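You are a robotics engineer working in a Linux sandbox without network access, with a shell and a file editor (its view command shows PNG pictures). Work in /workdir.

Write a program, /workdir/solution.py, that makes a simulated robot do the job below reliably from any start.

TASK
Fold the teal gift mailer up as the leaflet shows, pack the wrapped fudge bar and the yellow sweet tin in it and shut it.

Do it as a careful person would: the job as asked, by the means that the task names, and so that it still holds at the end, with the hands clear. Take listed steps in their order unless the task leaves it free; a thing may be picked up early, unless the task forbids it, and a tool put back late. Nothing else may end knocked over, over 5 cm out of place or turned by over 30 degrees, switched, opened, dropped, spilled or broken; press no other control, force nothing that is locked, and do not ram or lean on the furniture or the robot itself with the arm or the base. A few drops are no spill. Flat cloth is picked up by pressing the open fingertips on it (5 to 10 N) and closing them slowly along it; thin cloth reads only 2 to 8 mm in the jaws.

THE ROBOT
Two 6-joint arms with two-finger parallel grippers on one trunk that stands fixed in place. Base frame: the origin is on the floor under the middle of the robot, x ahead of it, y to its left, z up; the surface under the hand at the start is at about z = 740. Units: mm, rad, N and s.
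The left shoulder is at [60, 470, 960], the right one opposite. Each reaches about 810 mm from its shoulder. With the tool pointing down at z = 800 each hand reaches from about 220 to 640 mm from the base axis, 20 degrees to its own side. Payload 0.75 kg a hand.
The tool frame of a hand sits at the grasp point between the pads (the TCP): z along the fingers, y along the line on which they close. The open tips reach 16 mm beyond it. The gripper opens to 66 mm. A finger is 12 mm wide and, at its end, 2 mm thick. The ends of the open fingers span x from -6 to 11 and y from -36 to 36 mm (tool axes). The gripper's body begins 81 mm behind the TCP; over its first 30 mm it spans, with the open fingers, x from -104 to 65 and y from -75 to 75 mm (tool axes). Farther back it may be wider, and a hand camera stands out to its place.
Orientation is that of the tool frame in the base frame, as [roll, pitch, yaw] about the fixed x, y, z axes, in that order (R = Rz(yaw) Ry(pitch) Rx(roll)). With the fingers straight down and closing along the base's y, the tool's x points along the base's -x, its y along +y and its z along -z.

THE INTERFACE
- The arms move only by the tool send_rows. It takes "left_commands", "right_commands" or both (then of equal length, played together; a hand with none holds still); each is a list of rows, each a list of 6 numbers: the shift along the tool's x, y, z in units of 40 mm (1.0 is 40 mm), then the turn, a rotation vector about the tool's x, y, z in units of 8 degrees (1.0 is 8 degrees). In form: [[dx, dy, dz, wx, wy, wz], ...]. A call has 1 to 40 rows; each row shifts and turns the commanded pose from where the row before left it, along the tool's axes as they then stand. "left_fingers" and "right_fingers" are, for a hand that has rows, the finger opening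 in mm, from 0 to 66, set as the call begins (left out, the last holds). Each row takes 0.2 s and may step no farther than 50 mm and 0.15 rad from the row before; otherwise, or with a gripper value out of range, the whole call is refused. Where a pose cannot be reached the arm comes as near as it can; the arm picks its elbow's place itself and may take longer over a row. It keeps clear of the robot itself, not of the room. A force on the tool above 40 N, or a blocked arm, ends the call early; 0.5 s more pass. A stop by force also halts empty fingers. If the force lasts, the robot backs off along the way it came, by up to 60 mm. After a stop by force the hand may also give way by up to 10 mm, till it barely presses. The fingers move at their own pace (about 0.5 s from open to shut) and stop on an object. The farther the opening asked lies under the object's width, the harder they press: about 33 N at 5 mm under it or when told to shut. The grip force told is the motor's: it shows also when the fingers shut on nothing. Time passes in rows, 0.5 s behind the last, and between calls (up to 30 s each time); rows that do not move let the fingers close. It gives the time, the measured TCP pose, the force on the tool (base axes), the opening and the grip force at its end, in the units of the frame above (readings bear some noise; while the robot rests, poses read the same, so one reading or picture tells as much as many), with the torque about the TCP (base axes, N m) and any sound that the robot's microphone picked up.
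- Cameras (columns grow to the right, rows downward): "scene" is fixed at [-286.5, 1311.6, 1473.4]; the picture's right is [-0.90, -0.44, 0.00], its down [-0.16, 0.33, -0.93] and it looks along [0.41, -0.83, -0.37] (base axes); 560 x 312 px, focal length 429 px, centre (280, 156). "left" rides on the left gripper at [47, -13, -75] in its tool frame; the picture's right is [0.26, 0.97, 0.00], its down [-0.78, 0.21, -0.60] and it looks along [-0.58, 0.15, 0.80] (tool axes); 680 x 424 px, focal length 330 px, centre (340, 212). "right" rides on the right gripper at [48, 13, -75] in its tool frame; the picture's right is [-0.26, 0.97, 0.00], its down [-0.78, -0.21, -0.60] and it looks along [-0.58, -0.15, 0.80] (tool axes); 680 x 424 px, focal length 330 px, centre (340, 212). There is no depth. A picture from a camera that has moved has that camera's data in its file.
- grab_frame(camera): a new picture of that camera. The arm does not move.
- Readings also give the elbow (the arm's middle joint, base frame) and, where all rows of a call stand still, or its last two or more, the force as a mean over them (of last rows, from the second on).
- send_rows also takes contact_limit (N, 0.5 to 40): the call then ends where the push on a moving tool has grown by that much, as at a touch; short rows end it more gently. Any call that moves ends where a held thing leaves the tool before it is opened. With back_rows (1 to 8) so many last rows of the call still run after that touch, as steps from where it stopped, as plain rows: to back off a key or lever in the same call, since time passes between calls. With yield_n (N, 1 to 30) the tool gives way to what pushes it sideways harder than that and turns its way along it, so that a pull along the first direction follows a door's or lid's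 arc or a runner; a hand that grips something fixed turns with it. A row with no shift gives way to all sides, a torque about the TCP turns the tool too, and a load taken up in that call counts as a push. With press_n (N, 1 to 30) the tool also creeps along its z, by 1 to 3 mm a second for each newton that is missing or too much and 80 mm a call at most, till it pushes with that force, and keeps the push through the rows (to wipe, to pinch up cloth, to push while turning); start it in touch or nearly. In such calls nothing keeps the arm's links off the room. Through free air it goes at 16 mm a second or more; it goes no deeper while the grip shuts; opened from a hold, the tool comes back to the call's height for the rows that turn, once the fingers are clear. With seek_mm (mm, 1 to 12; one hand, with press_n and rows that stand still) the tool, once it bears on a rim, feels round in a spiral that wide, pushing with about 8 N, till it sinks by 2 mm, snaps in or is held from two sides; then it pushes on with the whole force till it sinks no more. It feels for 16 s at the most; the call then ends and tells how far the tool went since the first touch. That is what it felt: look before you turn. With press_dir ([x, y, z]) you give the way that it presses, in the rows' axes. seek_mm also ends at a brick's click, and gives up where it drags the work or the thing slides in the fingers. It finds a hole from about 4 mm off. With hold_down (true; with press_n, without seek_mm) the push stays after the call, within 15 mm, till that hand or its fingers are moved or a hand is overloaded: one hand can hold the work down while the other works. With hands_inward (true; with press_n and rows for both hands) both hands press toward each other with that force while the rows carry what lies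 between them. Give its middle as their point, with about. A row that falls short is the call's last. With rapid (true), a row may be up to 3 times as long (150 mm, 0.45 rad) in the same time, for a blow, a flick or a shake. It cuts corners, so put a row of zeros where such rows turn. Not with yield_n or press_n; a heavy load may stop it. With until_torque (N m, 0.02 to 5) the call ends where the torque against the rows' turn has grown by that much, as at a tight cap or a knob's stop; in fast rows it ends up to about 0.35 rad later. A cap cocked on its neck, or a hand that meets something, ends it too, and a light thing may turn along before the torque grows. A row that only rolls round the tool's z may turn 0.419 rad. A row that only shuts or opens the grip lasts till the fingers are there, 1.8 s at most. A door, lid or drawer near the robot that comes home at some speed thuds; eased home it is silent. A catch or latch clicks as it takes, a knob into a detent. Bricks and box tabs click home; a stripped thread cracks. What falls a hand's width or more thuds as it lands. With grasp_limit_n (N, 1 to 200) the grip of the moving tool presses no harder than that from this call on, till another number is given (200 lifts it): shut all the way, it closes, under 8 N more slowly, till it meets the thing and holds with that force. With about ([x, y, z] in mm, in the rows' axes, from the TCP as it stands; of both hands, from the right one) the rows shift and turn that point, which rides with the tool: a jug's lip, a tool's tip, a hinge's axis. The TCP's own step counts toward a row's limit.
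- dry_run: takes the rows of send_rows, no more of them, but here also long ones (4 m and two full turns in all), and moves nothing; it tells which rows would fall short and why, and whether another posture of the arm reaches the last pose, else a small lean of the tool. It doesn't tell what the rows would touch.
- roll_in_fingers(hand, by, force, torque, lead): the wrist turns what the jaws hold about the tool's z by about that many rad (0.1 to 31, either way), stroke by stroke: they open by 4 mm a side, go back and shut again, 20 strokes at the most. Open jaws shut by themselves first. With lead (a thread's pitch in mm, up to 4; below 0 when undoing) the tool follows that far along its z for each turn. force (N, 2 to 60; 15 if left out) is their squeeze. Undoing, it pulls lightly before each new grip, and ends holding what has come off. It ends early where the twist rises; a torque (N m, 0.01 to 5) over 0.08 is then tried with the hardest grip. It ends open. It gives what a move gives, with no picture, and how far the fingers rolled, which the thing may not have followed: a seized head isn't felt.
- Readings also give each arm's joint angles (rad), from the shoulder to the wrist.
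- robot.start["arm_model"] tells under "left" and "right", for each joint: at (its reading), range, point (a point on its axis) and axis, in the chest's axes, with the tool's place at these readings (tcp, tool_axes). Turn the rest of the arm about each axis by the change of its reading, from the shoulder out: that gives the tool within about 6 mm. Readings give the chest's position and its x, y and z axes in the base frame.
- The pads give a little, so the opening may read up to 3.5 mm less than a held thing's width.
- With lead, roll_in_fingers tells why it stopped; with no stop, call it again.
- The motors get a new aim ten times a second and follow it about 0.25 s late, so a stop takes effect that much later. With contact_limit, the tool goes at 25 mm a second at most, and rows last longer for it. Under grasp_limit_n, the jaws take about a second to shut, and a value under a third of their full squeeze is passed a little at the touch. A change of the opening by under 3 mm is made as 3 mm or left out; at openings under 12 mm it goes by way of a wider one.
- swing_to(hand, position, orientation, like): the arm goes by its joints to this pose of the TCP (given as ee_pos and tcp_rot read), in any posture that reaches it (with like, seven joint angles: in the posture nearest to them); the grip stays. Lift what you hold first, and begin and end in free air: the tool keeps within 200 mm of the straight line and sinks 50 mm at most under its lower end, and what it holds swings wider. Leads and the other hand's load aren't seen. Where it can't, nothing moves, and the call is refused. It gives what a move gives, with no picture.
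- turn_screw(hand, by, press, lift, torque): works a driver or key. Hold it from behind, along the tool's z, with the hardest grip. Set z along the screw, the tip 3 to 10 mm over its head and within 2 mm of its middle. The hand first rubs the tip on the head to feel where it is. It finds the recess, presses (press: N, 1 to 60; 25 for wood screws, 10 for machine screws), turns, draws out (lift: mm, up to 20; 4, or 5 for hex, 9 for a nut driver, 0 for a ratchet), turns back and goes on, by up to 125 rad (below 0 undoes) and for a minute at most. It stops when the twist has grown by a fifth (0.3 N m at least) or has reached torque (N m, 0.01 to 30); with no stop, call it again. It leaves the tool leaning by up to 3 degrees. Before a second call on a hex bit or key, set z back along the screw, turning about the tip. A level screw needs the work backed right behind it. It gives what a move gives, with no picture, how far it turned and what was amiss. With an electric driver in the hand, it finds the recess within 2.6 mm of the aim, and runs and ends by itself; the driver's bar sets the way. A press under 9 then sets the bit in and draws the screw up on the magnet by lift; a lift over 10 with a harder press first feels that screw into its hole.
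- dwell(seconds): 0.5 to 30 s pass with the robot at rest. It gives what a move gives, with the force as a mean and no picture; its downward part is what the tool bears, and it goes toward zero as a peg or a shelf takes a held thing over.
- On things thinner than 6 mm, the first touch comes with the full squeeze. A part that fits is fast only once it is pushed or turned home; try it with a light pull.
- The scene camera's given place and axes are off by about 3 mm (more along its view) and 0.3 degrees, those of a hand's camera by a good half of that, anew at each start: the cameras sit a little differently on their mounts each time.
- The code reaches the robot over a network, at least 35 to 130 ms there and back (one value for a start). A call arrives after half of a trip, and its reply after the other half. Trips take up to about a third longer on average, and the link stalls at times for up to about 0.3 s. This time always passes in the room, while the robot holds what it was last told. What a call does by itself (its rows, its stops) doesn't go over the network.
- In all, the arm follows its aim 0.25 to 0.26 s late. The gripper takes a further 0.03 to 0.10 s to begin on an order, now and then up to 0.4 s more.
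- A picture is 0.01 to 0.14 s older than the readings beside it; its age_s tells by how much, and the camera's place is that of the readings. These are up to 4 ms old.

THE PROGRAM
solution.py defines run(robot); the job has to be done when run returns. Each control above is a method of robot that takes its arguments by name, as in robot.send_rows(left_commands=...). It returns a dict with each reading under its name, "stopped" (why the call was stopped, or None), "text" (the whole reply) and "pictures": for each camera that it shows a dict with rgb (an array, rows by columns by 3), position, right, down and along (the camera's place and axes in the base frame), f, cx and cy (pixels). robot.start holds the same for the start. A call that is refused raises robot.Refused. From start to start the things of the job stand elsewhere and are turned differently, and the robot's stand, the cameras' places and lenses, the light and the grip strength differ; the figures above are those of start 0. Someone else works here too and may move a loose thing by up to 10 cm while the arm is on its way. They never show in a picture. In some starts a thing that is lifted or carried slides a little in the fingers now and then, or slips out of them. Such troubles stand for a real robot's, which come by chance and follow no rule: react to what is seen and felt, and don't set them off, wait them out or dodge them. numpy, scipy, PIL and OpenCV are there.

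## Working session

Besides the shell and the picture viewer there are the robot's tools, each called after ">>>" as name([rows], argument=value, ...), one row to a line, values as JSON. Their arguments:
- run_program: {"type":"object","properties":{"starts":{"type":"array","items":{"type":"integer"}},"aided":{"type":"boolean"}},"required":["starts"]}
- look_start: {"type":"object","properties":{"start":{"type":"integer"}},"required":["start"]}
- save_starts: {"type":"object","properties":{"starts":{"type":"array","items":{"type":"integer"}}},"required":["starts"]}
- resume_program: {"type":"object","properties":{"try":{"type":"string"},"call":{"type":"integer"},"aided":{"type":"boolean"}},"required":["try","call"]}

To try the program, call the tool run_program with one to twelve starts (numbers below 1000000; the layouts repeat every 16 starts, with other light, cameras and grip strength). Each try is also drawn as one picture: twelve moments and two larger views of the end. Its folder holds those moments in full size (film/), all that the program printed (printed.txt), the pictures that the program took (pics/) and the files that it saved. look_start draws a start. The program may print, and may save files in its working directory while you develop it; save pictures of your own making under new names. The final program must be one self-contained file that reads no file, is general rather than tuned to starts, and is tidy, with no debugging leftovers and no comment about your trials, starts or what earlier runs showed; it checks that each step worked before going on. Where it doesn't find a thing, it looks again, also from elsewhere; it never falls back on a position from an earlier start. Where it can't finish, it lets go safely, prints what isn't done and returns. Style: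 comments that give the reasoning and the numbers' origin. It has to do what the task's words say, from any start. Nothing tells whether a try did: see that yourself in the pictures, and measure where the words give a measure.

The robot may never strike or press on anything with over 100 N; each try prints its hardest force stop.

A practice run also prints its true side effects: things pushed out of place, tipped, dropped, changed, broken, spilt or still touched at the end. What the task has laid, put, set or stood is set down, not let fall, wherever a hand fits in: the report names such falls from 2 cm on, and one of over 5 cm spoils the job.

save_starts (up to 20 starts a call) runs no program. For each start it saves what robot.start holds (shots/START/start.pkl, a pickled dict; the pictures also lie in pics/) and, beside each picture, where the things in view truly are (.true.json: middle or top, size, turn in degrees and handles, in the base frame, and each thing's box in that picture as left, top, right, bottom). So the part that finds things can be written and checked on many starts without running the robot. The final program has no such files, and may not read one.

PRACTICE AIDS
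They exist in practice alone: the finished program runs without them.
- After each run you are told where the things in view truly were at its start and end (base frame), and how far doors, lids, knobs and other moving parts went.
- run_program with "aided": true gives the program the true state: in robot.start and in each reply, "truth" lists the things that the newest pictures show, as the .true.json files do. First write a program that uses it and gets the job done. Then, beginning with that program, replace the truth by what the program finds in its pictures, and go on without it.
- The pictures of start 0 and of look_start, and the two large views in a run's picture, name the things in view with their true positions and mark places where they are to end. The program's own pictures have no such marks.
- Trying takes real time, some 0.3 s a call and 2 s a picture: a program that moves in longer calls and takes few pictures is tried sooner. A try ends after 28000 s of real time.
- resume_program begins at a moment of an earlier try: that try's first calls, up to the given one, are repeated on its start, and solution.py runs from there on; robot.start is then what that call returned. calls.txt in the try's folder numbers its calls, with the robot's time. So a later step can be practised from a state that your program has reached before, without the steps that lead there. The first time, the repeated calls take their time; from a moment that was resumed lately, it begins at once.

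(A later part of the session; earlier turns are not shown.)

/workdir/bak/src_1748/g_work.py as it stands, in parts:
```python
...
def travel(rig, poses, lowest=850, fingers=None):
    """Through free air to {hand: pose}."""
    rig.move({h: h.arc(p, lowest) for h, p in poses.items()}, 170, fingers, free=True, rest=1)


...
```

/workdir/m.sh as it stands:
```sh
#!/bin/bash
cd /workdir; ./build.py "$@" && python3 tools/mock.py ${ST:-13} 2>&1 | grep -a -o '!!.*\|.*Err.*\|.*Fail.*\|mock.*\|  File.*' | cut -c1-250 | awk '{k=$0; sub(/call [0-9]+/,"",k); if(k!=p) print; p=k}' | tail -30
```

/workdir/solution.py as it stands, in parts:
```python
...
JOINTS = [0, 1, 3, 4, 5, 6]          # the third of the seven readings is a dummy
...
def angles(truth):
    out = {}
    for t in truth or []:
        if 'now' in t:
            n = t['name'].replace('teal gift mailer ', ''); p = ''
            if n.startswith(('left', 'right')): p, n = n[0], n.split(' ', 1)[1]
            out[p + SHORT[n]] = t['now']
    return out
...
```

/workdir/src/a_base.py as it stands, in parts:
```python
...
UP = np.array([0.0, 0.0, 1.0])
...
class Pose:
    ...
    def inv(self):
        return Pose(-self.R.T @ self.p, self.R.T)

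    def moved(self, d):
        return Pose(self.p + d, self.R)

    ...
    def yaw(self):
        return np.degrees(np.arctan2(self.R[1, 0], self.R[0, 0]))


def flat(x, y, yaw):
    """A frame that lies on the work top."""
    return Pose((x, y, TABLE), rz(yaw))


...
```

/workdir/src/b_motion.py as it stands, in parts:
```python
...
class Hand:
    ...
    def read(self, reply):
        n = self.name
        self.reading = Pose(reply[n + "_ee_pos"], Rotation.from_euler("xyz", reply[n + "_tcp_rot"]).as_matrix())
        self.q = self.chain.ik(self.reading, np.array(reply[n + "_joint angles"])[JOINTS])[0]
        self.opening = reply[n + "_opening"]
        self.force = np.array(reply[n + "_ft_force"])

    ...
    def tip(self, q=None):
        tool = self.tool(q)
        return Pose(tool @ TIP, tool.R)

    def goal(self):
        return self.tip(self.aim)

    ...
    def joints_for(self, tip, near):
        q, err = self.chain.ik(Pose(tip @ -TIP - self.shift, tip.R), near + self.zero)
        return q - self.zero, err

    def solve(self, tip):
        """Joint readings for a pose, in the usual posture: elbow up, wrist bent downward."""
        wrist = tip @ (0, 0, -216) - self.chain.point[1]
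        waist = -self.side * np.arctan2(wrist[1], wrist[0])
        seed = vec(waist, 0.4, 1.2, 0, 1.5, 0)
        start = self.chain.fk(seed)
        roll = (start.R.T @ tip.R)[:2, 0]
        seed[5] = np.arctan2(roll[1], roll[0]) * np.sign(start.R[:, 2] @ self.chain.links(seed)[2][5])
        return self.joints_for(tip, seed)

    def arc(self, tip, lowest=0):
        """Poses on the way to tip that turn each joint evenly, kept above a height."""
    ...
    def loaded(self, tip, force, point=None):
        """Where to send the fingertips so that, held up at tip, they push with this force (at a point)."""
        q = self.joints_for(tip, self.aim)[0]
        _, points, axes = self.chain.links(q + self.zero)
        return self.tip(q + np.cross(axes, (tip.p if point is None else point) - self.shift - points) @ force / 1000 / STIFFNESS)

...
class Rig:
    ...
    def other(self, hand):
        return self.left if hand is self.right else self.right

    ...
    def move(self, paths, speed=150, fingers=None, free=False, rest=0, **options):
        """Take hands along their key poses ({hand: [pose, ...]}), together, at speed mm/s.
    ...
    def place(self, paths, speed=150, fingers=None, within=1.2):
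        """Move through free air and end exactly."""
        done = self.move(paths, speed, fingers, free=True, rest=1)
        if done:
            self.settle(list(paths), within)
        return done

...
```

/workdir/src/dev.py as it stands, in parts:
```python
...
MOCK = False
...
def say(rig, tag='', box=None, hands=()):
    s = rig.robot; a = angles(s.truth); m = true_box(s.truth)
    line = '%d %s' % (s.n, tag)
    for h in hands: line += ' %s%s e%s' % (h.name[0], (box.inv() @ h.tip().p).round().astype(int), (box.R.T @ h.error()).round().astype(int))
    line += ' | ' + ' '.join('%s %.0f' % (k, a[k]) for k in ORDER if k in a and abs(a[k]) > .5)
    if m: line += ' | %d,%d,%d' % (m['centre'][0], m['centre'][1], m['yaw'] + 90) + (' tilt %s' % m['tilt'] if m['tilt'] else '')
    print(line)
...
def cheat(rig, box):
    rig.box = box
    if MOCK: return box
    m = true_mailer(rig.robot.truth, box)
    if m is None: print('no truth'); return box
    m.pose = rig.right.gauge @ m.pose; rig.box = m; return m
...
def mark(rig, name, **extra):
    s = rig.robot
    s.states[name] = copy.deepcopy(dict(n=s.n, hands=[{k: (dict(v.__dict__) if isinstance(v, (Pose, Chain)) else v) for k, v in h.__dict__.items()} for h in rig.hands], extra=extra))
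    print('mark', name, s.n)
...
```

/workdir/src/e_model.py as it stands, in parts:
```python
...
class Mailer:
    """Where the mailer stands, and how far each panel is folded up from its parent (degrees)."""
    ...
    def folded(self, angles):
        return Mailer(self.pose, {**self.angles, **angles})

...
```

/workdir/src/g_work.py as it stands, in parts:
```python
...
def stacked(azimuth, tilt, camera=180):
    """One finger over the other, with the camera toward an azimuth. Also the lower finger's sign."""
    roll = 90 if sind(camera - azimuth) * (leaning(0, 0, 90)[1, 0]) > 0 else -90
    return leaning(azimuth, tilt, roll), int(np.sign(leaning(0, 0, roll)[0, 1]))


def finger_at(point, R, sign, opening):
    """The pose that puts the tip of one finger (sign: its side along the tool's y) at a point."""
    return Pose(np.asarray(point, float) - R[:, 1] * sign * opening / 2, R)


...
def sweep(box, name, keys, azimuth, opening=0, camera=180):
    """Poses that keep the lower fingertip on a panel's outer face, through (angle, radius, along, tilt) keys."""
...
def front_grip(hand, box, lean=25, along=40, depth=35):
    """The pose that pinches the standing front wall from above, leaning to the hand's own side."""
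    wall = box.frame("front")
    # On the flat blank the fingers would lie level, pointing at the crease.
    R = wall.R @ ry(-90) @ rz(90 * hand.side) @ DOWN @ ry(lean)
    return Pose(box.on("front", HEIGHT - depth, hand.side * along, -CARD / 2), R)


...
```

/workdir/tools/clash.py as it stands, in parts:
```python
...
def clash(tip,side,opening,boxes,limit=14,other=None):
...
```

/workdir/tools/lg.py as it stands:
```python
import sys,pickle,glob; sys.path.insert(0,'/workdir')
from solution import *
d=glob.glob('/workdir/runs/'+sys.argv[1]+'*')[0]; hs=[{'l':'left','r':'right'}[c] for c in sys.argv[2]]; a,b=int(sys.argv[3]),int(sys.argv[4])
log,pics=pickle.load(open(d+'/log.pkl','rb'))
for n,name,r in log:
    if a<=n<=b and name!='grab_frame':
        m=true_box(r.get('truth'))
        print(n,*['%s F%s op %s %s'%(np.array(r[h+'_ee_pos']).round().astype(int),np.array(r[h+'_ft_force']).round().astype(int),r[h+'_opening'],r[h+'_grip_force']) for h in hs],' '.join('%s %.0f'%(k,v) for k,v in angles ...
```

View /workdir/runs/033_start13/film.png

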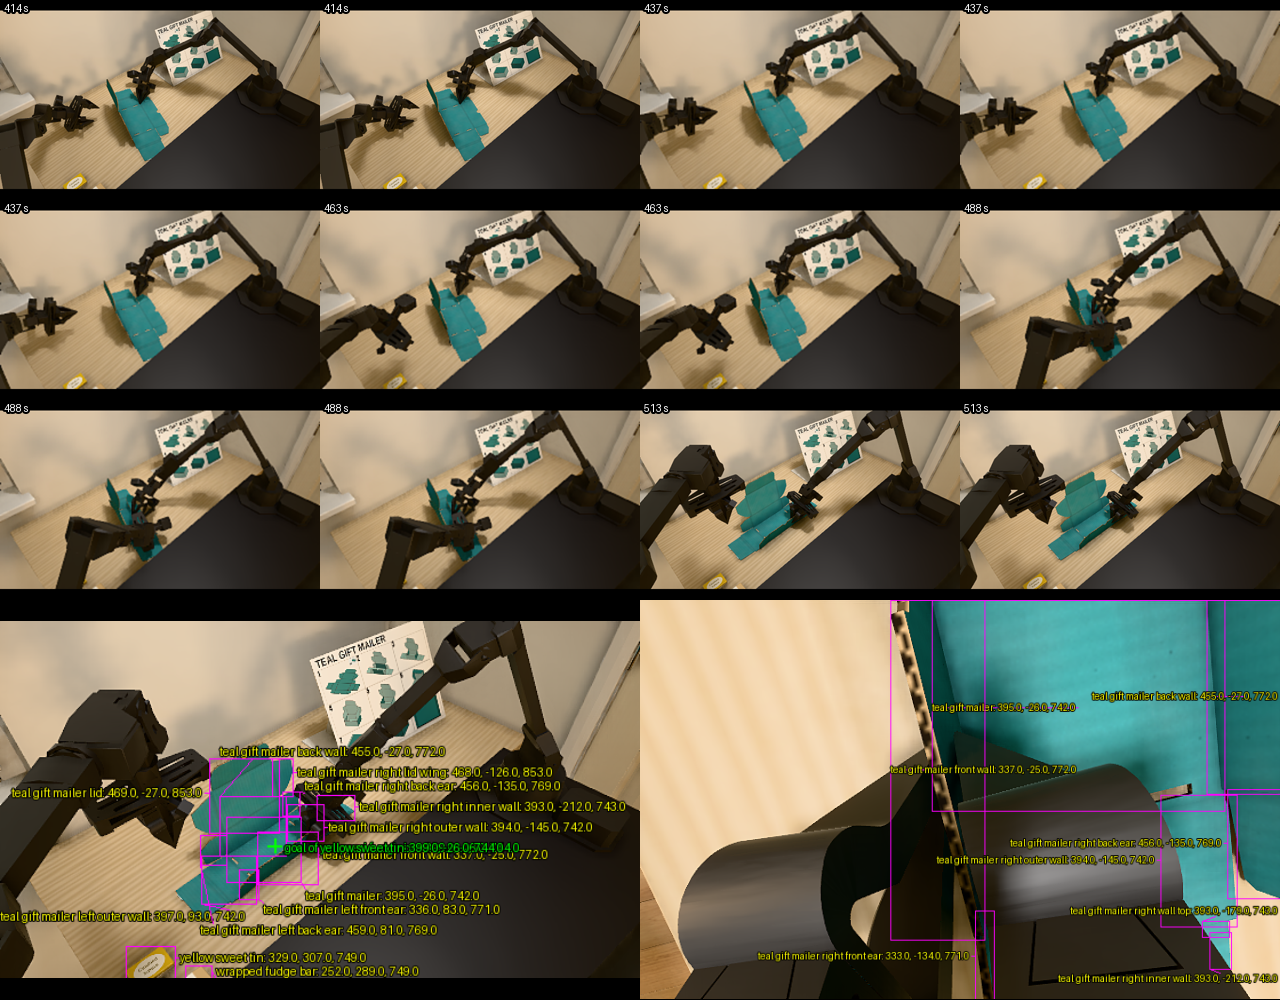

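```bash
cd /workdir && cat > tools/c6.py <<'EOF'
from clash import *
box=Mailer(flat(400,-20,0),{'front':80,'back':82,'tuck':15})
for side in (1,-1):
    H=HANDS[-side]; other=(front_grip(H,box),-side,3)
    print('side',side,'hold',clash(other[0],-side,3,box))
    for wall,sg in (('front',-1),('back',1)):
        n=(wall+' ear',side)
        for cam in (0,180):
          for az in (90,105):
            out=[]
            for a in (-30,0,45,90,140):
                b=box.folded({n:max(a,-9)}); p=sweep(box,n,[(a,35,sg*75,48)]*2,side*az,0,cam)[0]
                q,c=clash(p,side,0,b,10,other); out.append((a,c) if c else '')
            print(wall,cam,az,q,out)
    b=box.folded({('front ear',side):90,('back ear',side):90,('outer',side):90})
    for cam in (0,180):
        for tilt,op,T,z in ((60,66,0,100),(45,50,40,45),(25,45,90,40),(0,40,130,30),(0,10,180,22)):
            R,lo=stacked(side*90,tilt,cam); p=finger_at(box.pose@(-5,side*90,z),R,lo,op)
            print(cam,tilt,clash(p,side,op,b.folded({('top',side):T/2,('inner',side):T/2}),10,other))
        R,lo=stacked(side*90,60,cam); print(clash(finger_at(box.pose@(0,side*230,4.5),R,lo,66),side,66,box,10,other))
EOF
cd tools && python3 c6.py
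```

```text
side 1 hold (array([0.9, 0.5, 1.9, 0.5, 0.3, 2. ]), {('fingers', 'front'): 4, ('fingers', ('front ear', -1)): 8})
front 0 90 [ 0.7  0.7  1.9  1.6  0.6 -3.1] [(-30, {'REACH': 220, ('fingers', ('front ear', 1)): 3}), (0, {'REACH': 208, ('fingers', ('front ear', 1)): 6}), (45, {'REACH': 183, ('fingers', ('front ear', 1)): 10}), (90, {'REACH': 162}), (140, {'REACH': 155, ('fingers', ('front ear', 1)): 5})]
front 0 105 [ 0.8  0.6  2.   2.1  0.4 -3.1] [(-30, {'REACH': 264, ('fingers', ('front ear', 1)): 3}), (0, {'REACH': 251, ('fingers', ('front ear', 1)): 7}), (45, {'REACH': 225}), (90, {'REACH': 204}), (140, {'REACH': 201, ('fingers', 'front'): 4, ('fingers', ('front ear', 1)): 1})]
front 180 90 [ 0.7  0.7  1.8  1.6  0.6 -0.7] [(-30, {('fingers', ('front ear', 1)): 3}), (0, {('fingers', ('front ear', 1)): 7}), (45, {('fingers', ('front ear', 1)): 10}), '', (140, {('fingers', ('front ear', 1)): 6, ('d405', ('wing', 1)): 3})]
front 180 105 [ 0.8  0.6  2.   2.1  0.4 -0.9] [(-30, {('fingers', ('front ear', 1)): 4}), (0, {('fingers', ('front ear', 1)): 7}), '', '', (140, {('fingers', 'front'): 6, ('fingers', ('front ear', 1)): 2})]
back 0 90 [ 0.6  0.8  1.6  1.4  0.7 -3.1] [(-30, {'REACH': 116, ('fingers', ('back ear', 1)): 3, ('rail', ('wing', 1)): 9}), (0, {'REACH': 128, ('fingers', ('back ear', 1)): 7}), (45, {'REACH': 139, ('fingers', ('back ear', 1)): 10}), (90, {'REACH': 133}), (140, {'REACH': 111, ('fingers', ('back ear', 1)): 5, ('fingers', ('wing', 1)): 6})]
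back 0 105 [ 0.7  0.7  1.8  1.7  0.4 -3.1] [(-30, {'REACH': 135, ('fingers', ('back ear', 1)): 3, ('rail', ('wing', 1)): 8}), (0, {'REACH': 151, ('fingers', ('back ear', 1)): 7}), (45, {'REACH': 167, ('fingers', ('back ear', 1)): 9}), (90, {'REACH': 163}), (140, {'REACH': 137})]
back 180 90 [ 0.6  0.8  1.6  1.3  0.7 -0.4] [(-30, {('fingers', ('back ear', 1)): 4, ('rail', ('wing', 1)): 8}), (0, {('fingers', ('back ear', 1)): 6}), (45, {('fingers', ('back ear', 1)): 10}), '', (140, {('fingers', ('back ear', 1)): 4, ('fingers', ('wing', 1)): 3, ('rail', 'lid'): 10, ('rail', ('wing', 1)): 3})]
back 180 105 [ 0.7  0.7  1.7  1.7  0.5 -0.6] [(-30, {('fingers', ('back ear', 1)): 3, ('rail', ('wing', 1)): 8}), (0, {('fingers', ('back ear', 1)): 7}), (45, {('fingers', ('back ear', 1)): 9}), '', (140, {('fingers', ('back ear', 1)): 9, ('d405', ('wing', 1)): 9})]
0 60 (array([ 0.6,  0.5,  1.9,  1.6,  0.8, -3.1]), {'REACH': 148})
0 45 (array([ 0.7,  0.6,  1.8,  1.3,  0.6, -3.1]), {'REACH': 93})
0 25 (array([ 0.8,  0.6,  1.6,  0.5,  0.7, -2.7]), {})
0 0 (array([ 0.9,  0.8,  1.2, -0. ,  1.1, -2.2]), {('fingers', ('outer', 1)): 4, ('fingers', ('top', 1)): 4, ('fingers', ('front ear', 1)): 9, ('rail', 'other cam'): 22})
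0 0 (array([ 0.9,  0.8,  1.2, -0. ,  1.1, -2.3]), {('fingers', ('outer', 1)): 4, ('fingers', ('top', 1)): 4, ('fingers', ('inner', 1)): 3, ('fingers', ('front ear', 1)): 7, ('fingers', ('back ear', 1)): 8})
(array([ 0.3,  0.7,  2.1,  1.6,  1. , -3.1]), {'REACH': 240})
180 60 (array([ 0.6,  0.5,  1.9,  1.6,  0.8, -0.6]), {})
180 45 (array([ 0.7,  0.6,  1.8,  1.3,  0.6, -0.4]), {('d405', ('wing', 1)): 7})
180 25 (array([0.8, 0.7, 1.5, 0.5, 0.7, 0.4]), {('d405', ('wing', 1)): 1})
180 0 (array([0.9, 0.9, 1.1, 0. , 1.1, 0.9]), {('fingers', ('outer', 1)): 4, ('fingers', ('top', 1)): 4, ('fingers', ('front ear', 1)): 10, ('d405', 'lid'): 2, ('d405', 'tuck'): 1, ('d405', ('wing', 1)): 1})
180 0 (array([0.9, 0.8, 1.2, 0. , 1.1, 0.9]), {('fingers', ('outer', 1)): 4, ('fingers', ('top', 1)): 4, ('fingers', ('inner', 1)): 3, ('fingers', ('front ear', 1)): 7, ('fingers', ('back ear', 1)): 8, ('d405', 'lid'): 2, ('d405', 'tuck'): 1, ('d405', ('wing', 1)): 2})
(array([ 0.3,  0.7,  2.1,  1.6,  1. , -1.1]), {})
side -1 hold (array([1. , 0.6, 1.7, 0.3, 0.3, 2.2]), {('fingers', 'front'): 4, ('fingers', ('front ear', 1)): 8})
front 0 90 [ 0.6  0.6  2.   1.6  0.6 -3.1] [(-30, {'REACH': 236, ('fingers', ('front ear', -1)): 3}), (0, {'REACH': 224, ('fingers', ('front ear', -1)): 6}), (45, {'REACH': 200, ('fingers', ('front ear', -1)): 10}), (90, {'REACH': 181}), (140, {'REACH': 177, ('fingers', ('front ear', -1)): 5})]
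front 0 105 [ 0.7  0.6  2.1  2.1  0.5 -3.1] [(-30, {'REACH': 274, ('fingers', ('front ear', -1)): 3}), (0, {'REACH': 262, ('fingers', ('front ear', -1)): 7}), (45, {'REACH': 238}), (90, {'REACH': 219}), (140, {'REACH': 220, ('fingers', 'front'): 4, ('fingers', ('front ear', -1)): 1})]
front 180 90 [ 0.6  0.6  1.9  1.6  0.6 -0.8] [(-30, {('fingers', ('front ear', -1)): 3}), (0, {('fingers', ('front ear', -1)): 7}), (45, {('fingers', ('front ear', -1)): 10}), '', (140, {('fingers', ('front ear', -1)): 6, ('d405', ('wing', -1)): 3})]
front 180 105 [ 0.7  0.6  2.1  2.1  0.5 -1. ] [(-30, {('fingers', ('front ear', -1)): 4}), (0, {('fingers', ('front ear', -1)): 7}), '', '', (140, {('fingers', 'front'): 6, ('fingers', ('front ear', -1)): 2})]
back 0 90 [ 0.6  0.7  1.7  1.4  0.7 -3.1] [(-30, {'REACH': 134, ('fingers', ('back ear', -1)): 3, ('rail', ('wing', -1)): 9}), (0, {'REACH': 146, ('fingers', ('back ear', -1)): 7}), (45, {'REACH': 156, ('fingers', ('back ear', -1)): 10}), (90, {'REACH': 153}), (140, {'REACH': 134, ('fingers', ('back ear', -1)): 5, ('fingers', ('wing', -1)): 6})]
back 0 105 [ 0.6  0.7  1.9  1.8  0.5 -3.1] [(-30, {'REACH': 154, ('fingers', ('back ear', -1)): 3, ('rail', ('wing', -1)): 8}), (0, {'REACH': 168, ('fingers', ('back ear', -1)): 7}), (45, {'REACH': 183, ('fingers', ('back ear', -1)): 9}), (90, {'REACH': 183}), (140, {'REACH': 162})]
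back 180 90 [ 0.5  0.7  1.7  1.4  0.7 -0.6] [(-30, {('fingers', ('back ear', -1)): 4, ('rail', ('wing', -1)): 8}), (0, {('fingers', ('back ear', -1)): 6}), (45, {('fingers', ('back ear', -1)): 10}), '', (140, {('fingers', ('back ear', -1)): 4, ('fingers', ('wing', -1)): 3, ('rail', 'lid'): 10, ('rail', ('wing', -1)): 3})]
back 180 105 [ 0.6  0.7  1.8  1.7  0.5 -0.7] [(-30, {('fingers', ('back ear', -1)): 3, ('rail', ('wing', -1)): 8}), (0, {('fingers', ('back ear', -1)): 7}), (45, {('fingers', ('back ear', -1)): 9}), '', (140, {('fingers', ('back ear', -1)): 9, ('d405', ('wing', -1)): 9})]
0 60 (array([ 0.5,  0.5,  2. ,  1.6,  0.8, -3.1]), {'REACH': 160})
0 45 (array([ 0.6,  0.5,  1.9,  1.3,  0.6, -3.1]), {'REACH': 116})
0 25 (array([ 0.7,  0.6,  1.7,  0.6,  0.6, -2.8]), {})
0 0 (array([ 0.9,  0.7,  1.4, -0. ,  1. , -2.3]), {('fingers', ('outer', -1)): 4, ('fingers', ('top', -1)): 4, ('fingers', ('front ear', -1)): 9, ('rail', 'other cam'): 22})
0 0 (array([ 0.8,  0.7,  1.4, -0. ,  1. , -2.3]), {('fingers', ('outer', -1)): 4, ('fingers', ('top', -1)): 4, ('fingers', ('inner', -1)): 3, ('fingers', ('front ear', -1)): 7, ('fingers', ('back ear', -1)): 8})
(array([ 0.1,  0.7,  2.1,  1.5,  1. , -3.1]), {'REACH': 245})
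180 60 (array([ 0.5,  0.5,  1.9,  1.6,  0.9, -0.7]), {})
180 45 (array([ 0.6,  0.6,  1.9,  1.3,  0.7, -0.5]), {('d405', ('wing', -1)): 7})
180 25 (array([0.7, 0.6, 1.7, 0.6, 0.7, 0.3]), {('d405', ('wing', -1)): 1})
180 0 (array([0.8, 0.8, 1.3, 0. , 1. , 0.8]), {('fingers', ('outer', -1)): 4, ('fingers', ('top', -1)): 4, ('fingers', ('front ear', -1)): 10, ('d405', 'lid'): 2, ('d405', 'tuck'): 1, ('d405', ('wing', -1)): 1})
180 0 (array([0.8, 0.7, 1.4, 0. , 1. , 0.8]), {('fingers', ('outer', -1)): 4, ('fingers', ('top', -1)): 4, ('fingers', ('inner', -1)): 3, ('fingers', ('front ear', -1)): 7, ('fingers', ('back ear', -1)): 8, ('d405', 'lid'): 2, ('d405', 'tuck'): 1, ('d405', ('wing', -1)): 2})
(array([ 0.1,  0.7,  2.1,  1.5,  1. , -1.1]), {})
```

```bash
cd /workdir && python3 - <<'EOF'
p='/workdir/src/b_motion.py'; s=open(p).read()
s=s.replace("""        return self.joints_for(tip, seed)

    def arc""","""        q, err = self.joints_for(tip, seed)
        if abs(q[5]) > 3:                    # at the end of the roll: the other way round
            q, err = min((q, err), self.joints_for(tip, q * (1, 1, 1, 1, 1, -1)), key=lambda found: found[1])
        return q, err

    def arc""")
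open(p,'w').write(s)
EOF
cat >> src/g_work.py <<'EOF'


def fold_ear(rig, hand, box, wall, goal=140):
    name, along = (wall + " ear", hand.side), 75 * (1 if wall == "back" else -1)
    azimuth = box.pose.yaw() + hand.side * 102
    start = sweep(box, name, [(-35, 36, along, 48)] * 2, azimuth, 0, 0)[0]
    travel(rig, {hand: start.moved(-start.R[:, 2] * 35)}, {hand: 0})
    rig.place({hand: start}, 80)
    keys = [(a, 36, along, 48) for a in (-35, 10, 60, 100, goal)]
    for a, b in zip(keys, keys[1:]):
        rig.move({hand: sweep(box, name, [a, b], azimuth, 0, 0)}, 50)
        say(rig, str(b[0]), box.pose, rig.hands)
    back = sweep(box, name, [keys[-1], (60, 36, along, 48)], azimuth, 0, 0)
    rig.move({hand: back + [back[-1].moved(-start.R[:, 2] * 50)]}, 80)
    say(rig, 'ear', box.pose, rig.hands)


def raise_side(rig, hand, box):
    holder, side = rig.other(hand), hand.side
    grip, azimuth = holder.goal(), box.pose.yaw() + side * 90
    R, lower = stacked(azimuth, 60)
    start = finger_at(box.pose @ (0, side * 232, 5), R, lower, 66)
    travel(rig, {hand: start.moved(UP * 40)}, {hand: 66})
    rig.place({hand: start, holder: grip.moved(UP * 18)}, 60)
    say(rig, 'lifted', box.pose, rig.hands)
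    rig.move({hand: [finger_at(box.pose @ (0, side * y, z), R, lower, 66) for y, z in ((210, 5), (190, 9))]}, 40)
    say(rig, 'under', box.pose, rig.hands)
    rig.move({holder: [grip, holder.loaded(grip, -UP * 14)]}, 30)
    keys = [(5, 102, 0, 60), (30, 104, 0, 60), (60, 106, 0, 60), (90, 106, 0, 60), (105, 106, 0, 60)]
    for a, b in zip(keys, keys[1:]):
        say(rig, str(a[0]), box.pose, rig.hands)
        rig.move({hand: sweep(box, ("outer", side), [a, b], azimuth, 66)}, 60)
    say(rig, 'up', box.pose, rig.hands)
    rig.move({hand: sweep(box, ("outer", side), [keys[-1], (60, 112, 0, 60), (45, 160, 0, 60)], azimuth, 66)}, 80)
    say(rig, 'side', box.pose, rig.hands)


def roll_side(rig, hand, box):
    side = hand.side

    def pose(y, z, tilt, opening):
        R, lower = stacked(box.pose.yaw() + side * 90, tilt, 0)
        return finger_at(box.pose @ (-8, side * y, z), R, -lower, opening)

    travel(rig, {hand: pose(200, 88, 28, 55)}, {hand: 55})
    for key in [(140, 90, 28, 55), (100, 100, 28, 55), (70, 100, 28, 55), (48, 84, 28, 55), (42, 70, 28, 55),
                (42, 48, 15, 50), (50, 25, 0, 40), (75, 22, 0, 20)]:
        rig.move({hand: pose(*key)}, 50, {hand: key[3]}, rest=1)
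        say(rig, str(key), box.pose, [hand])
    rig.grip({hand: 0}, 4)
    say(rig, 'pinched', box.pose, rig.hands); print(hand.opening)
EOF
cat > exp/e17.py <<'EOF'
def experiment(rig,box,grip):
    L,R=rig.hands
    if not MOCK: box.pose=R.tip()@grip.inv(); box.pose=flat(*box.pose.p[:2],box.pose.yaw()); print(box.pose.p,box.pose.yaw())
    box=cheat(rig,box); print(box.pose.p,box.pose.yaw())
    for wall in ('front','back'):
        fold_ear(rig,L,box,wall)
        box=cheat(rig,box)
        if MOCK: rig.box=box=box.folded({(wall+' ear',1):77})
    mark(rig,'ears',box=box)
    raise_side(rig,L,box)
    box=cheat(rig,box)
    if MOCK: rig.box=box=box.folded({('outer',1):55})
    mark(rig,'side',box=box)
    roll_side(rig,L,box)
    mark(rig,'rolled',box=box)
EOF
./m.sh exp/e17.py 033 turned
```

```text
resume 033_start13 180
  File "/workdir/tools/mock.py", line 82, in <module>
  File "/workdir/tools/mock.py", line 81, in main
mock time %.0f s, %d calls'%(m.t,m.n))
  File "/workdir/solution.py", line 1252, in experiment
  File "/workdir/solution.py", line 1097, in roll_side
  File "/workdir/solution.py", line 317, in move
  File "/workdir/solution.py", line 237, in rows
    raise Failed("the %s hand cannot reach %s" % (self.name, np.round(pose.p)))
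solution.Failed: the left hand cannot reach [392. 187. 816.]
```

```bash
cd /workdir && cat > tools/c7.py <<'EOF'
from clash import *
for side in (1,-1):
  H=HANDS[side]
  for x,y,yaw in ((400,-20,0),(400,-20,-15),(400,-20,15),(450,-20,0),(350,-20,0),(400,-20,-30),(400,-20,30)):
    b=flat(x,y,side*yaw); o=[]
    for k in [(200,88,28,55),(100,100,28,55),(42,70,28,55),(42,48,15,50),(50,25,0,40)]:
        R,lo=stacked(b.yaw()+side*90,k[2],0); q,e=H.solve(finger_at(b@(-8,side*k[0],k[1]),R,-lo,k[3])); o.append(q[3:].round(1).tolist())
    print(side,x,y,yaw,*o)
print(H.chain.range)
EOF
cd tools && python3 c7.py
```

```text
1 400 -20 0 [0.7, 0.7, 3.0] [0.6, 0.7, -2.9] [0.6, 0.6, -2.8] [0.2, 0.8, -2.4] [-0.0, 1.1, -2.2]
1 400 -20 -15 [0.6, 1.0, 2.9] [0.6, 0.9, -3.1] [0.6, 0.9, -3.0] [0.3, 1.0, -2.8] [-0.0, 1.2, -2.5]
1 400 -20 15 [0.9, 0.4, -3.0] [0.5, 0.5, -2.5] [0.5, 0.5, -2.4] [0.2, 0.7, -2.1] [-0.0, 1.1, -1.9]
1 450 -20 0 [0.7, 0.8, 3.1] [0.6, 0.8, -2.9] [0.5, 0.8, -2.8] [0.2, 0.9, -2.5] [-0.0, 1.2, -2.3]
1 350 -20 0 [0.8, 0.6, 3.0] [0.7, 0.6, -2.9] [0.6, 0.5, -2.8] [0.2, 0.7, -2.4] [-0.0, 1.0, -2.2]
1 400 -20 -30 [0.5, 1.3, 2.8] [0.5, 1.2, 3.0] [0.5, 1.1, 3.1] [0.3, 1.1, -3.0] [-0.0, 1.2, -2.8]
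1 400 -20 30 [0.5, 0.1, -2.1] [0.1, 0.3, -1.8] [0.1, 0.4, -1.8] [0.0, 0.7, -1.7] [-0.0, 1.1, -1.6]
-1 400 -20 0 [0.7, 0.7, 2.9] [0.7, 0.7, -3.0] [0.7, 0.6, -2.9] [0.3, 0.8, -2.5] [-0.0, 1.0, -2.3]
-1 400 -20 -15 [0.6, 1.0, 2.8] [0.6, 0.9, 3.0] [0.6, 0.8, 3.1] [0.3, 0.9, -2.8] [-0.0, 1.0, -2.6]
-1 400 -20 15 [0.9, 0.4, 3.1] [0.6, 0.5, -2.7] [0.6, 0.4, -2.6] [0.2, 0.7, -2.2] [-0.0, 1.0, -2.0]
-1 450 -20 0 [0.7, 0.8, 3.0] [0.6, 0.8, -3.0] [0.6, 0.7, -2.9] [0.3, 0.9, -2.6] [-0.0, 1.1, -2.4]
-1 350 -20 0 [0.8, 0.6, 2.9] [0.7, 0.6, -3.0] [0.7, 0.5, -2.9] [0.3, 0.7, -2.5] [-0.0, 0.9, -2.2]
-1 400 -20 -30 [0.5, 1.3, 2.7] [0.5, 1.2, 2.9] [0.6, 1.1, 3.0] [0.3, 1.0, -3.1] [-0.0, 1.1, -2.9]
-1 400 -20 30 [0.8, 0.2, -2.6] [0.3, 0.3, -2.0] [0.2, 0.3, -1.9] [0.1, 0.6, -1.7] [-0.0, 1.0, -1.7]
[[-3.1  3.1]
 [-1.8  1.2]
 [ 0.   3.1]
 [-3.1  3.1]
 [-1.8  2.2]
 [-3.1  3.1]]
```

```bash
cd /workdir && python3 - <<'EOF'
p='/workdir/src/g_work.py'; s=open(p).read()
s=s.replace("pose(200, 88, 28, 55)","pose(190, 80, 15, 55)").replace("[(140, 90, 28, 55), (100, 100, 28, 55), (70, 100, 28, 55),","[(140, 96, 19, 55), (100, 104, 24, 55), (70, 100, 26, 55),")
open(p,'w').write(s)
EOF
./m.sh exp/e17.py 033 turned
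```

```text
resume 033_start13 180
mock time 64 s, 213 calls
```

>>> resume_program(try="033_start13", call=180, aided=true)

```text
start 13: the program ran to its end; ended at 589 s after 39 calls; force stops 0; side effects: giftbox front is still touched; giftbox left side is still touched; giftbox left inner is still touched; picture: runs/034_start13/film.png
truly, at the start (base frame, mm): teal gift mailer middle [327.0, -157.0, 741.0], turned -77.0 degrees; wrapped fudge bar middle [303.0, 149.0, 749.0], turned 3.0 degrees; teal gift mailer inside top [331.0, -156.0, 743.0], turned -77.0 degrees; yellow sweet tin middle [497.0, 104.0, 749.0], turned 19.0 degrees; teal gift mailer left inner wall middle [285.0, 24.0, 741.0], turned to 0.0 degrees (shut 90.0, open 0.0); teal gift mailer left wall top middle [293.0, -8.0, 741.0], turned to 0.0 degrees (shut 90.0, open 0.0); teal gift mailer left back ear middle [383.0, -33.0, 741.0], turned to 0.0 degrees (shut 90.0, open 0.0); teal gift mailer left outer wall middle [300.0, -41.0, 741.0], turned to -0.0 degrees (shut 90.0, open 0.0); teal gift mailer right outer wall middle [354.0, -273.0, 741.0], turned to -0.0 degrees (shut 90.0, open 0.0); teal gift mailer right wall top middle [361.0, -306.0, 741.0], turned to 0.0 degrees (shut 90.0, open 0.0); teal gift mailer right back ear middle [432.0, -244.0, 741.0], turned to 0.0 degrees (shut 90.0, open 0.0); teal gift mailer right inner wall middle [369.0, -338.0, 741.0], turned to 0.0 degrees (shut 90.0, open 0.0); teal gift mailer left lid wing middle [467.0, -23.0, 741.0], turned to 0.0 degrees (shut 90.0, open 0.0); teal gift mailer right front ear middle [271.0, -281.0, 741.0], turned to -0.0 degrees (shut 90.0, open 0.0); teal gift mailer back wall middle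 [409.0, -138.0, 741.0], turned to -0.0 degrees (shut 90.0, open 0.0); teal gift mailer left front ear middle [222.0, -70.0, 741.0], turned to -0.0 degrees (shut 90.0, open 0.0)
truly, at the end (base frame, mm): teal gift mailer middle [393.0, -25.0, 742.0], turned -90.0 degrees; wrapped fudge bar middle [252.0, 289.0, 749.0], turned -91.0 degrees; teal gift mailer inside top [397.0, -25.0, 743.0], turned -90.0 degrees; yellow sweet tin middle [329.0, 307.0, 749.0], turned -91.0 degrees; teal gift mailer left inner wall middle [394.0, 46.0, 781.0], turned to 111.9 degrees (shut 90.0, open 0.0); teal gift mailer left outer wall middle [394.0, 63.0, 772.0], turned to 89.3 degrees (shut 90.0, open 0.0); teal gift mailer left wall top middle [394.0, 61.0, 805.0], turned to 42.0 degrees (shut 90.0, open 0.0); teal gift mailer left front ear middle [358.0, 60.0, 774.0], turned to 89.3 degrees (shut 90.0, open 0.0); teal gift mailer front wall middle [335.0, -25.0, 771.0], turned to 80.1 degrees (shut 90.0, open 0.0); teal gift mailer left back ear middle [437.0, 60.0, 778.0], turned to 89.1 degrees (shut 90.0, open 0.0); teal gift mailer right front ear middle [332.0, -133.0, 770.0], turned to -5.7 degrees (shut 90.0, open 0.0); teal gift mailer right outer wall middle [393.0, -144.0, 742.0], turned to 0.8 degrees (shut 90.0, open 0.0); teal gift mailer back wall middle [459.0, -26.0, 770.0], turned to 67.0 degrees (shut 90.0, open 0.0); teal gift mailer left lid wing middle [474.0, 64.0, 853.0], turned to 53.9 degrees (shut 90.0, open 0.0); teal gift mailer right wall top middle [393.0, -178.0, 743.0], turned to 0.1 degrees (shut 90.0, open 0.0); teal gift mailer right back ear middle [461.0, -134.0, 767.0], turned to -8.6 degrees (shut 90.0, open 0.0)
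truly, parts that move: teal gift mailer left inner wall turns from 90 (shut) to 0 (open) degrees: 0 at the start, -1.1 to 111.9 on the way, 111.9 at the end; teal gift mailer left wall top turns from 90 (shut) to 0 (open) degrees: 0 at the start, -1 to 61.6 on the way, 42 at the end; teal gift mailer left back ear turns from 90 (shut) to 0 (open) degrees: 0 at the start, -10.6 to 126.4 on the way, 89.1 at the end; teal gift mailer left outer wall turns from 90 (shut) to 0 (open) degrees: -0 at the start, -3.9 to 93.1 on the way, 89.3 at the end; teal gift mailer right outer wall turns from 90 (shut) to 0 (open) degrees: -0 at the start, -0 to 1.4 on the way, 0.8 at the end; teal gift mailer right wall top turns from 90 (shut) to 0 (open) degrees: 0 at the start, -0.1 to 0.1 on the way, 0.1 at the end; teal gift mailer right back ear turns from 90 (shut) to 0 (open) degrees: 0 at the start, -8.7 to 0 on the way, -8.6 at the end; teal gift mailer right inner wall turns from 90 (shut) to 0 (open) degrees: 0 at the start, 0 to 0 on the way, -0 at the end
23  53] e[-27 -19  -9] r[-62 -39  27] e[-6 -1  0] | FW 80 BW 80 lO -2 lT 1 lI 1 lFE 71 lBE 63 lW 54 rO 1 rFE -6 rBE -9 | 390,-25,0 tilt 1
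mark ears 197
202 lifted l[ -1 215  34] e[-1 -1  0] r[-53 -38  45] e[0 1 0] | FW 70 BW 78 lO -1 lT -1 lI -1 lFE 71 lBE 63 rO 1 rFE -6 rBE -9 | 395,-23,0 tilt 10
203 under l[  5 181  35] e[ 5  7 -2] r[-53 -40  43] e[ 0 -1 -1] | FW 71 BW 78 lO 1 lFE 71 lBE 63 lW 54 rO 1 rFE -6 rBE -9 | 395,-26,-1 tilt 9
204 5 l[  0 173  36] e[ 0 -1 -1] r[-55 -39  26] e[ 8 11 17] | FW 80 BW 77 lO 6 lT 3 lI 3 lFE 71 lBE 63 lW 54 rO 1 rFE -6 rBE -9 | 393,-25,0
205 30 l[  1 163  79] e[ 1  0 -2] r[-55 -39  26] e[ 8 11 17] | FW 80 BW 77 lO 25 lT 6 lI 5 lFE 71 lBE 63 lW 54 rO 1 rFE -6 rBE -9 | 393,-25,0
206 60 l[  1 128 117] e[ 1  2 -4] r[-55 -39  26] e[ 8 11 17] | FW 80 BW 70 lO 54 lT 7 lI 5 lFE 79 lBE 73 lW 54 rO 1 rFE -6 rBE -9 | 393,-25,0
207 90 l[  3  75 135] e[ 3  2 -1] r[-55 -39  26] e[ 8 11 17] | FW 80 BW 69 LID 1 lO 85 lT 6 lI 5 lFE 88 lBE 87 lW 54 rO 1 rFE -6 | 393,-25,0
208 up l[  6  50 131] e[ 6  4 -2] r[-55 -39  26] e[ 8 11 17] | FW 80 LID 1 TF 15 lO 92 lT 16 lI 13 lFE 100 lBE 95 lW 54 rO 1 rFE -6 | 393,-25,0
209 side l[  4 187 141] e[ 4  1 -1] r[-55 -39  26] e[ 8 11 17] | FW 80 BW 69 lO 43 lT 3 lI 1 lFE 75 lW 54 rO 1 rFE -6 rBE -9 | 393,-25,0
mark side 209
211 (140, 96, 19, 55) l[ -5 168  90] e[3 2 3] | FW 80 BW 68 lO 55 lT 13 lI 10 lFE 80 lBE 72 lW 54 rO 1 rFE -6 rBE -9 | 394,-26,-1
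212 (100, 104, 24, 55) l[ -5 128  92] e[ 3  3 -1] | FW 80 BW 68 lO 77 lT 10 lI 8 lFE 86 lBE 84 lW 54 rO 1 rFE -6 rBE -9 | 394,-26,-1
213 (70, 100, 26, 55) l[-6 98 87] e[ 2  3 -1] | FW 80 BW 68 lO 90 lT 15 lI 12 lFE 90 lBE 91 lW 54 rO 1 rFE -6 rBE -9 | 394,-26,-1
214 (48, 84, 28, 55) l[-6 75 70] e[ 2  3 -1] | FW 80 BW 68 LID 1 lO 93 lT 44 lI 16 lFE 107 lBE 100 lW 54 rO 1 rFE -6 | 394,-26,-1
215 (42, 70, 28, 55) l[-5 68 58] e[3 2 1] | FW 80 BW 68 LID 1 lO 93 lT 60 lI 20 lFE 105 lBE 103 lW 54 rO 1 rFE -6 | 394,-26,-1
216 (42, 48, 15, 50) l[-4 66 45] e[4 0 3] | FW 80 BW 68 LID 1 lO 91 lT 62 lI 49 lFE 96 lBE 100 lW 54 rO 1 rFE -6 | 394,-26,-1
217 (50, 25, 0, 40) l[-2 69 30] e[ 6 -1  5] | FW 80 BW 67 LID 1 lO 90 lT 52 lI 87 lFE 90 lBE 92 lW 54 rO 1 rFE -6 | 394,-26,-1
218 (75, 22, 0, 20) l[-4 77 30] e[ 4 -8  8] | FW 80 BW 67 lO 89 lT 45 lI 109 lFE 89 lBE 89 lW 54 rO 1 rFE -6 rBE -9 | 393,-25,0
219 pinched l[-4 78 30] e[ 4 -7  8] r[-58 -40  26] e[ 7 10 17] | FW 80 BW 67 lO 89 lT 42 lI 112 lFE 89 lBE 89 lW 54 rO 1 rFE -6 rBE -9 | 393,-25,0
24.6
mark rolled 219
```

View /workdir/runs/034_start13/film.png

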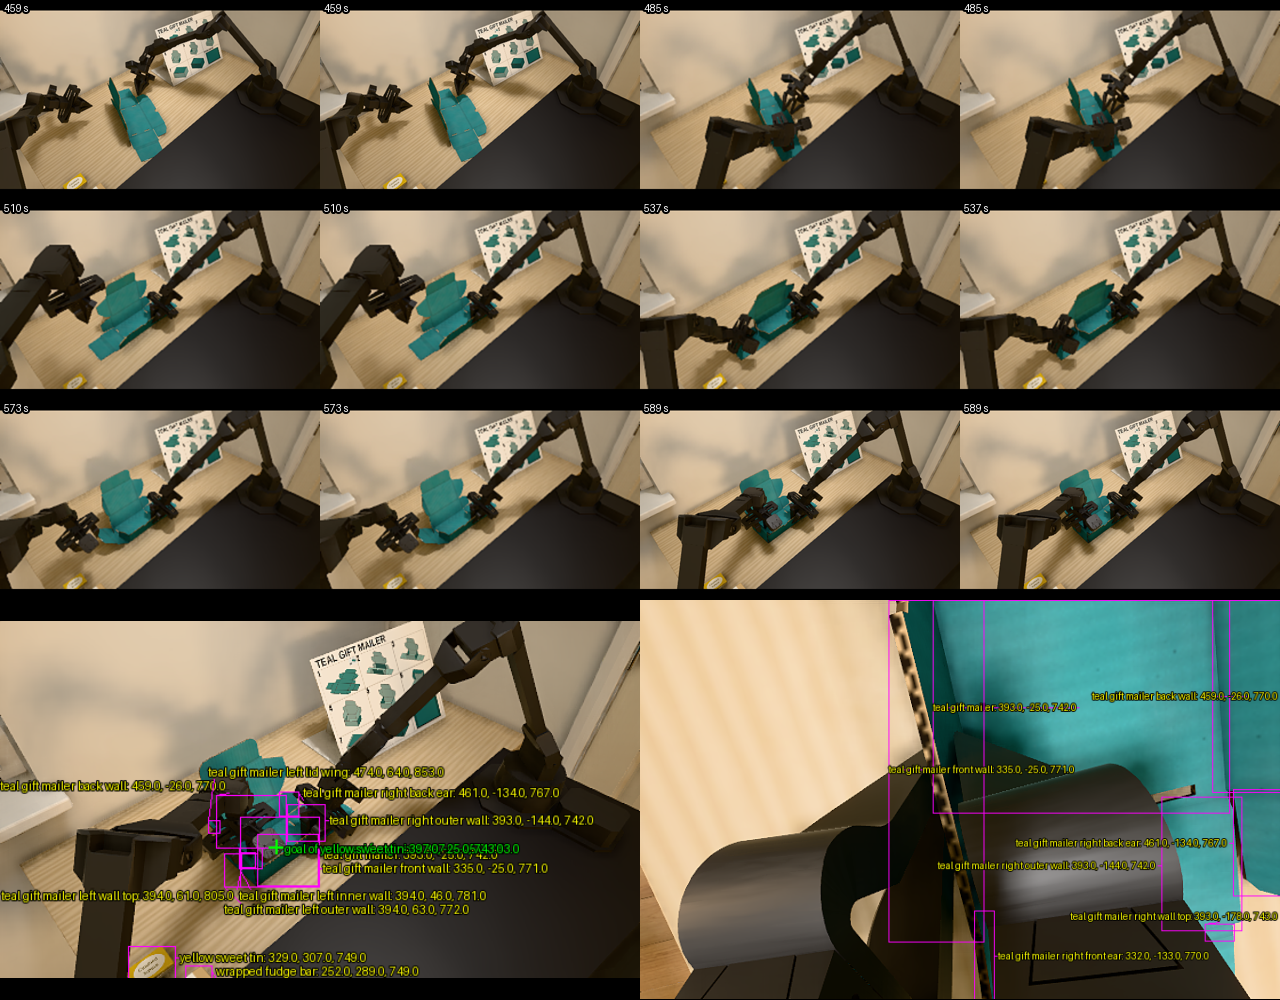

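```bash
cd /workdir && head -16 runs/034_start13/printed.txt | cut -c1-170; python3 tools/lg.py 034 l 210 219 | cut -c1-60
```

```text
[399.7 -21.  740. ] 0.12261952903545882
[400.4 -21.3 740. ] -0.3537756347261513
183 10 l[-56 120  23] e[-3 -1  0] r[-59 -40  27] e[-1 -1  1] | FW 80 BW 80 lO 1 lFE 14 lBE -9 rFE -6 rBE -9 | 395,-27,-1 tilt 1
184 60 l[-30 105  27] e[-3  0 -1] r[-58 -41  27] e[ 0 -2  1] | FW 80 BW 80 lO 1 lFE 55 lBE -9 rFE -6 rBE -9 | 397,-29,-2 tilt 1
185 100 l[-19  84  29] e[3 3 1] r[-58 -41  27] e[ 0 -2  1] | FW 80 BW 80 lO 1 lFE 96 lBE -9 rFE -6 rBE -9 | 396,-28,-2 tilt 1
186 140 l[-29  61  28] e[4 2 1] r[-59 -41  28] e[-1 -2  1] | FW 80 BW 79 lO 1 lFE 140 lBE -9 rFE -6 rBE -9 | 394,-27,-1 tilt 1
187 ear l[-34 140  62] e[ 2 -1  1] r[-59 -41  28] e[-1 -2  1] | FW 80 BW 79 lO 1 lFE 71 lBE -9 rFE -6 rBE -9 | 394,-27,-1 tilt 1
193 10 l[ 38 110  17] e[-16 -11  -6] r[-62 -41  27] e[-5 -2  0] | FW 82 BW 96 lO -2 lT 2 lI 1 lFE 71 lBE 36 lW -1 rFE -6 rBE -9 | 390,-27,0
194 60 l[ 15 102  20] e[-13  -3  -9] r[-62 -41  26] e[-5 -3  0] | FW 84 BW 94 lO -4 lT 1 lI 1 lFE 71 lBE 70 lW 25 rO 1 rFE -6 rBE -9 | 391,-29,-2 tilt 3
195 100 l[ 2 73 20] e[-21  -8  -9] r[-61 -42  26] e[-4 -3  0] | FW 82 BW 89 lO -2 lT 1 lI 1 lFE 96 lBE 108 lW 74 rO 1 rFE -6 rBE -9 | 391,-27,0 tilt 2
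196 140 l[ 5 45 18] e[-28 -14  -9] r[-59 -42  27] e[-3 -4  0] | FW 81 BW 90 LID 2 lO -2 lT 1 lFE 118 lBE 126 lW 109 rO 1 rFE -6 rBE -9 | 393,-29,-2 tilt 1
197 ear l[ -7 123  53] e[-27 -19  -9] r[-62 -39  27] e[-6 -1  0] | FW 80 BW 80 lO -2 lT 1 lI 1 lFE 71 lBE 63 lW 54 rO 1 rFE -6 rBE -9 | 390,-25,0 tilt 1
mark ears 197
202 lifted l[ -1 215  34] e[-1 -1  0] r[-53 -38  45] e[0 1 0] | FW 70 BW 78 lO -1 lT -1 lI -1 lFE 71 lBE 63 rO 1 rFE -6 rBE -9 | 395,-23,0 tilt 10
203 under l[  5 181  35] e[ 5  7 -2] r[-53 -40  43] e[ 0 -1 -1] | FW 71 BW 78 lO 1 lFE 71 lBE 63 lW 54 rO 1 rFE -6 rBE -9 | 395,-26,-1 tilt 9
204 5 l[  0 173  36] e[ 0 -1 -1] r[-55 -39  26] e[ 8 11 17] | FW 80 BW 77 lO 6 lT 3 lI 3 lFE 71 lBE 63 lW 54 rO 1 rFE -6 rBE -9 | 393,-25,0
210 [390 198 834] F[ 1 -1  2] op 55.0 0.0 FW 80 rFE -6 lT 2 
211 [388 150 848] F[-6  6  5] op 55.0 0.0 lI 10 FW 80 rFE -6
212 [389 112 851] F[-6  6  1] op 55.0 0.0 lI 8 FW 80 lT 10 r
213 [389  82 846] F[-7  9  0] op 54.7 0.0 lI 12 lT 15 FW 80 
214 [390  60 829] F[-6  8  4] op 54.7 0.1 lT 44 lI 16 FW 80 
215 [391  53 817] F[-6  8  4] op 55.0 0.1 lT 60 lI 20 lO 93 
216 [389  47 804] F[-6  9  3] op 49.9 0.3 lT 62 lI 49 lO 91 
217 [388  46 788] F[-6  7  4] op 40.2 1.0 lI 87 lO 90 lT 52 
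218 [387  55 788] F[  9 -14  -1] op 24.8 29.6 lI 109 lO 89 l
219 [387  55 788] F[  6 -10  -2] op 24.6 31.9 lI 112 lO 89 l
```

```bash
cd /workdir && cat > tools/lq.py <<'EOF'
import sys,pickle,glob; sys.path.insert(0,'/workdir')
from solution import *
d=glob.glob('/workdir/runs/'+sys.argv[1]+'*')[0]; h={'l':'left','r':'right'}[sys.argv[2]]; a,b=int(sys.argv[3]),int(sys.argv[4])
log,pics=pickle.load(open(d+'/log.pkl','rb'))
np.set_printoptions(precision=2)
for n,name,r in log:
    if a<=n<=b and name!='grab_frame':
        p,R,aim,way,sag=r['cmd'][h]; q=np.array(r[h+'_joint angles'])[JOINTS]
        print(n,'q',q,'q-aim',((q-aim)*1000).round().astype(int),'sag',(sag*1000).round().astype(int),'cmd-pos',(p-r[h+'_ee_pos']).round().astype(int),'F',np.array(r[h+'_ft_force']).round().astype(int),{k:round(v) for k,v in angles(r.get('truth')).items() if k in sys.argv[5:]})
EOF
python3 tools/lq.py 034 l 186 201 BW lW lBE
```

```text
186 q [0.78 0.63 1.94 2.03 0.45 2.29] q-aim [-8  0  1  4  1 -6] sag [ -7  17   2 -11   3   2] cmd-pos [-2 -3 -4] F [-4  6  4] {'lBE': -9, 'BW': 79, 'lW': 0}
187 q [0.61 0.44 2.18 1.9  0.55 2.27] q-aim [-3  2 -5  2  5 -7] sag [ -7  17   2 -11   3   2] cmd-pos [1 4 3] F [ 4 -3 -6] {'lBE': -9, 'BW': 79, 'lW': 0}
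188 q [0.47 0.67 1.77 1.51 0.61 2.6 ] q-aim [ 1 -6  5  5 -2 -7] sag [ -7  17   2 -11   3   2] cmd-pos [ 2  0 -4] F [-7  4  3] {'lBE': -9, 'lW': 0, 'BW': 79}
189 q [0.49 0.76 1.67 1.53 0.59 2.61] q-aim [-28  -5  -6  -2  -1   5] sag [ -7  21  -2 -16   4   8] cmd-pos [-10 -11  -7] F [-5  8  6] {'lBE': -11, 'lW': 0, 'BW': 72}
190 q [0.49 0.76 1.67 1.54 0.58 2.61] q-aim [-28  -4  -4   7  -2   2] sag [  9  23   3 -16   3   7] cmd-pos [-22 -14 -13] F [3 5 7] {'lBE': -10, 'lW': 0, 'BW': 71}
191 q [0.49 0.76 1.67 1.54 0.58 2.6 ] q-aim [-28  -4  -4   7  -2  -9] sag [ 25  25   7 -19   5   4] cmd-pos [-31 -20 -16] F [5 5 7] {'lBE': -8, 'lW': 0, 'BW': 69}
192 q [0.49 0.76 1.67 1.54 0.58 2.62] q-aim [-28  -4  -2   3  -2  10] sag [ 41  28  10 -26   8  12] cmd-pos [-38 -26 -17] F [9 6 8] {'lBE': -7, 'lW': 0, 'BW': 67}
193 q [0.56 0.71 1.81 1.63 0.58 2.5 ] q-aim [ 32   7   5 -10   1   2] sag [ 57  29  13 -26   9   1] cmd-pos [-14 -11   2] F [10  0 -5] {'lBE': 36, 'lW': -1, 'BW': 96}
194 q [0.62 0.67 1.88 1.73 0.54 2.44] q-aim [18 10 11 -7  3 -6] sag [ 57  29  13 -26   9   1] cmd-pos [-17 -16   5] F [ 8  2 -6] {'lBE': 70, 'lW': 25, 'BW': 94}
195 q [0.69 0.69 1.84 1.73 0.5  2.49] q-aim [ 35   7  12 -14   1  -1] sag [ 57  29  13 -26   9   1] cmd-pos [-11 -11  -4] F [-4  8  4] {'lBE': 108, 'lW': 74, 'BW': 89}
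196 q [0.73 0.74 1.73 1.65 0.49 2.6 ] q-aim [ 51   8  11 -14   3  -4] sag [ 57  29  13 -26   9   1] cmd-pos [-5 -5 -4] F [-6  8  5] {'lBE': 126, 'BW': 90, 'lW': 109}
197 q [0.59 0.54 2.   1.64 0.58 2.47] q-aim [ 60  12   7 -10   5 -11] sag [ 57  29  13 -26   9   1] cmd-pos [1 3 4] F [ 5 -4 -6] {'lBE': 63, 'lW': 54, 'BW': 80}
198 q [ 0.31  0.55  2.14  1.58  1.   -1.01] q-aim [ 63  11  18  -5  14 -10] sag [ 57  29  13 -26   9   1] cmd-pos [ 5  3 -5] F [-6  2  4] {'BW': 80, 'lBE': 63, 'lW': 54}
199 q [ 0.3   0.66  2.09  1.65  0.99 -1.11] q-aim [46  4  0 -6  2  9] sag [ 41  22  -2 -22   0  10] cmd-pos [ 3  4 -4] F [-5  2  5] {'lBE': 63, 'BW': 78}
200 q [ 0.28  0.66  2.09  1.65  0.99 -1.12] q-aim [30 -1  0 -6  2  2] sag [ 25  17  -1 -18  -3   3] cmd-pos [4 4 2] F [ 3 -2 -6] {'BW': 78, 'lBE': 63}
201 q [ 0.27  0.66  2.09  1.66  0.99 -1.12] q-aim [16 -1  0  3  2 -5] sag [  9  17  -1 -15  -5   2] cmd-pos [4 5 2] F [ 4 -1 -7] {'BW': 78, 'lBE': 63}
```

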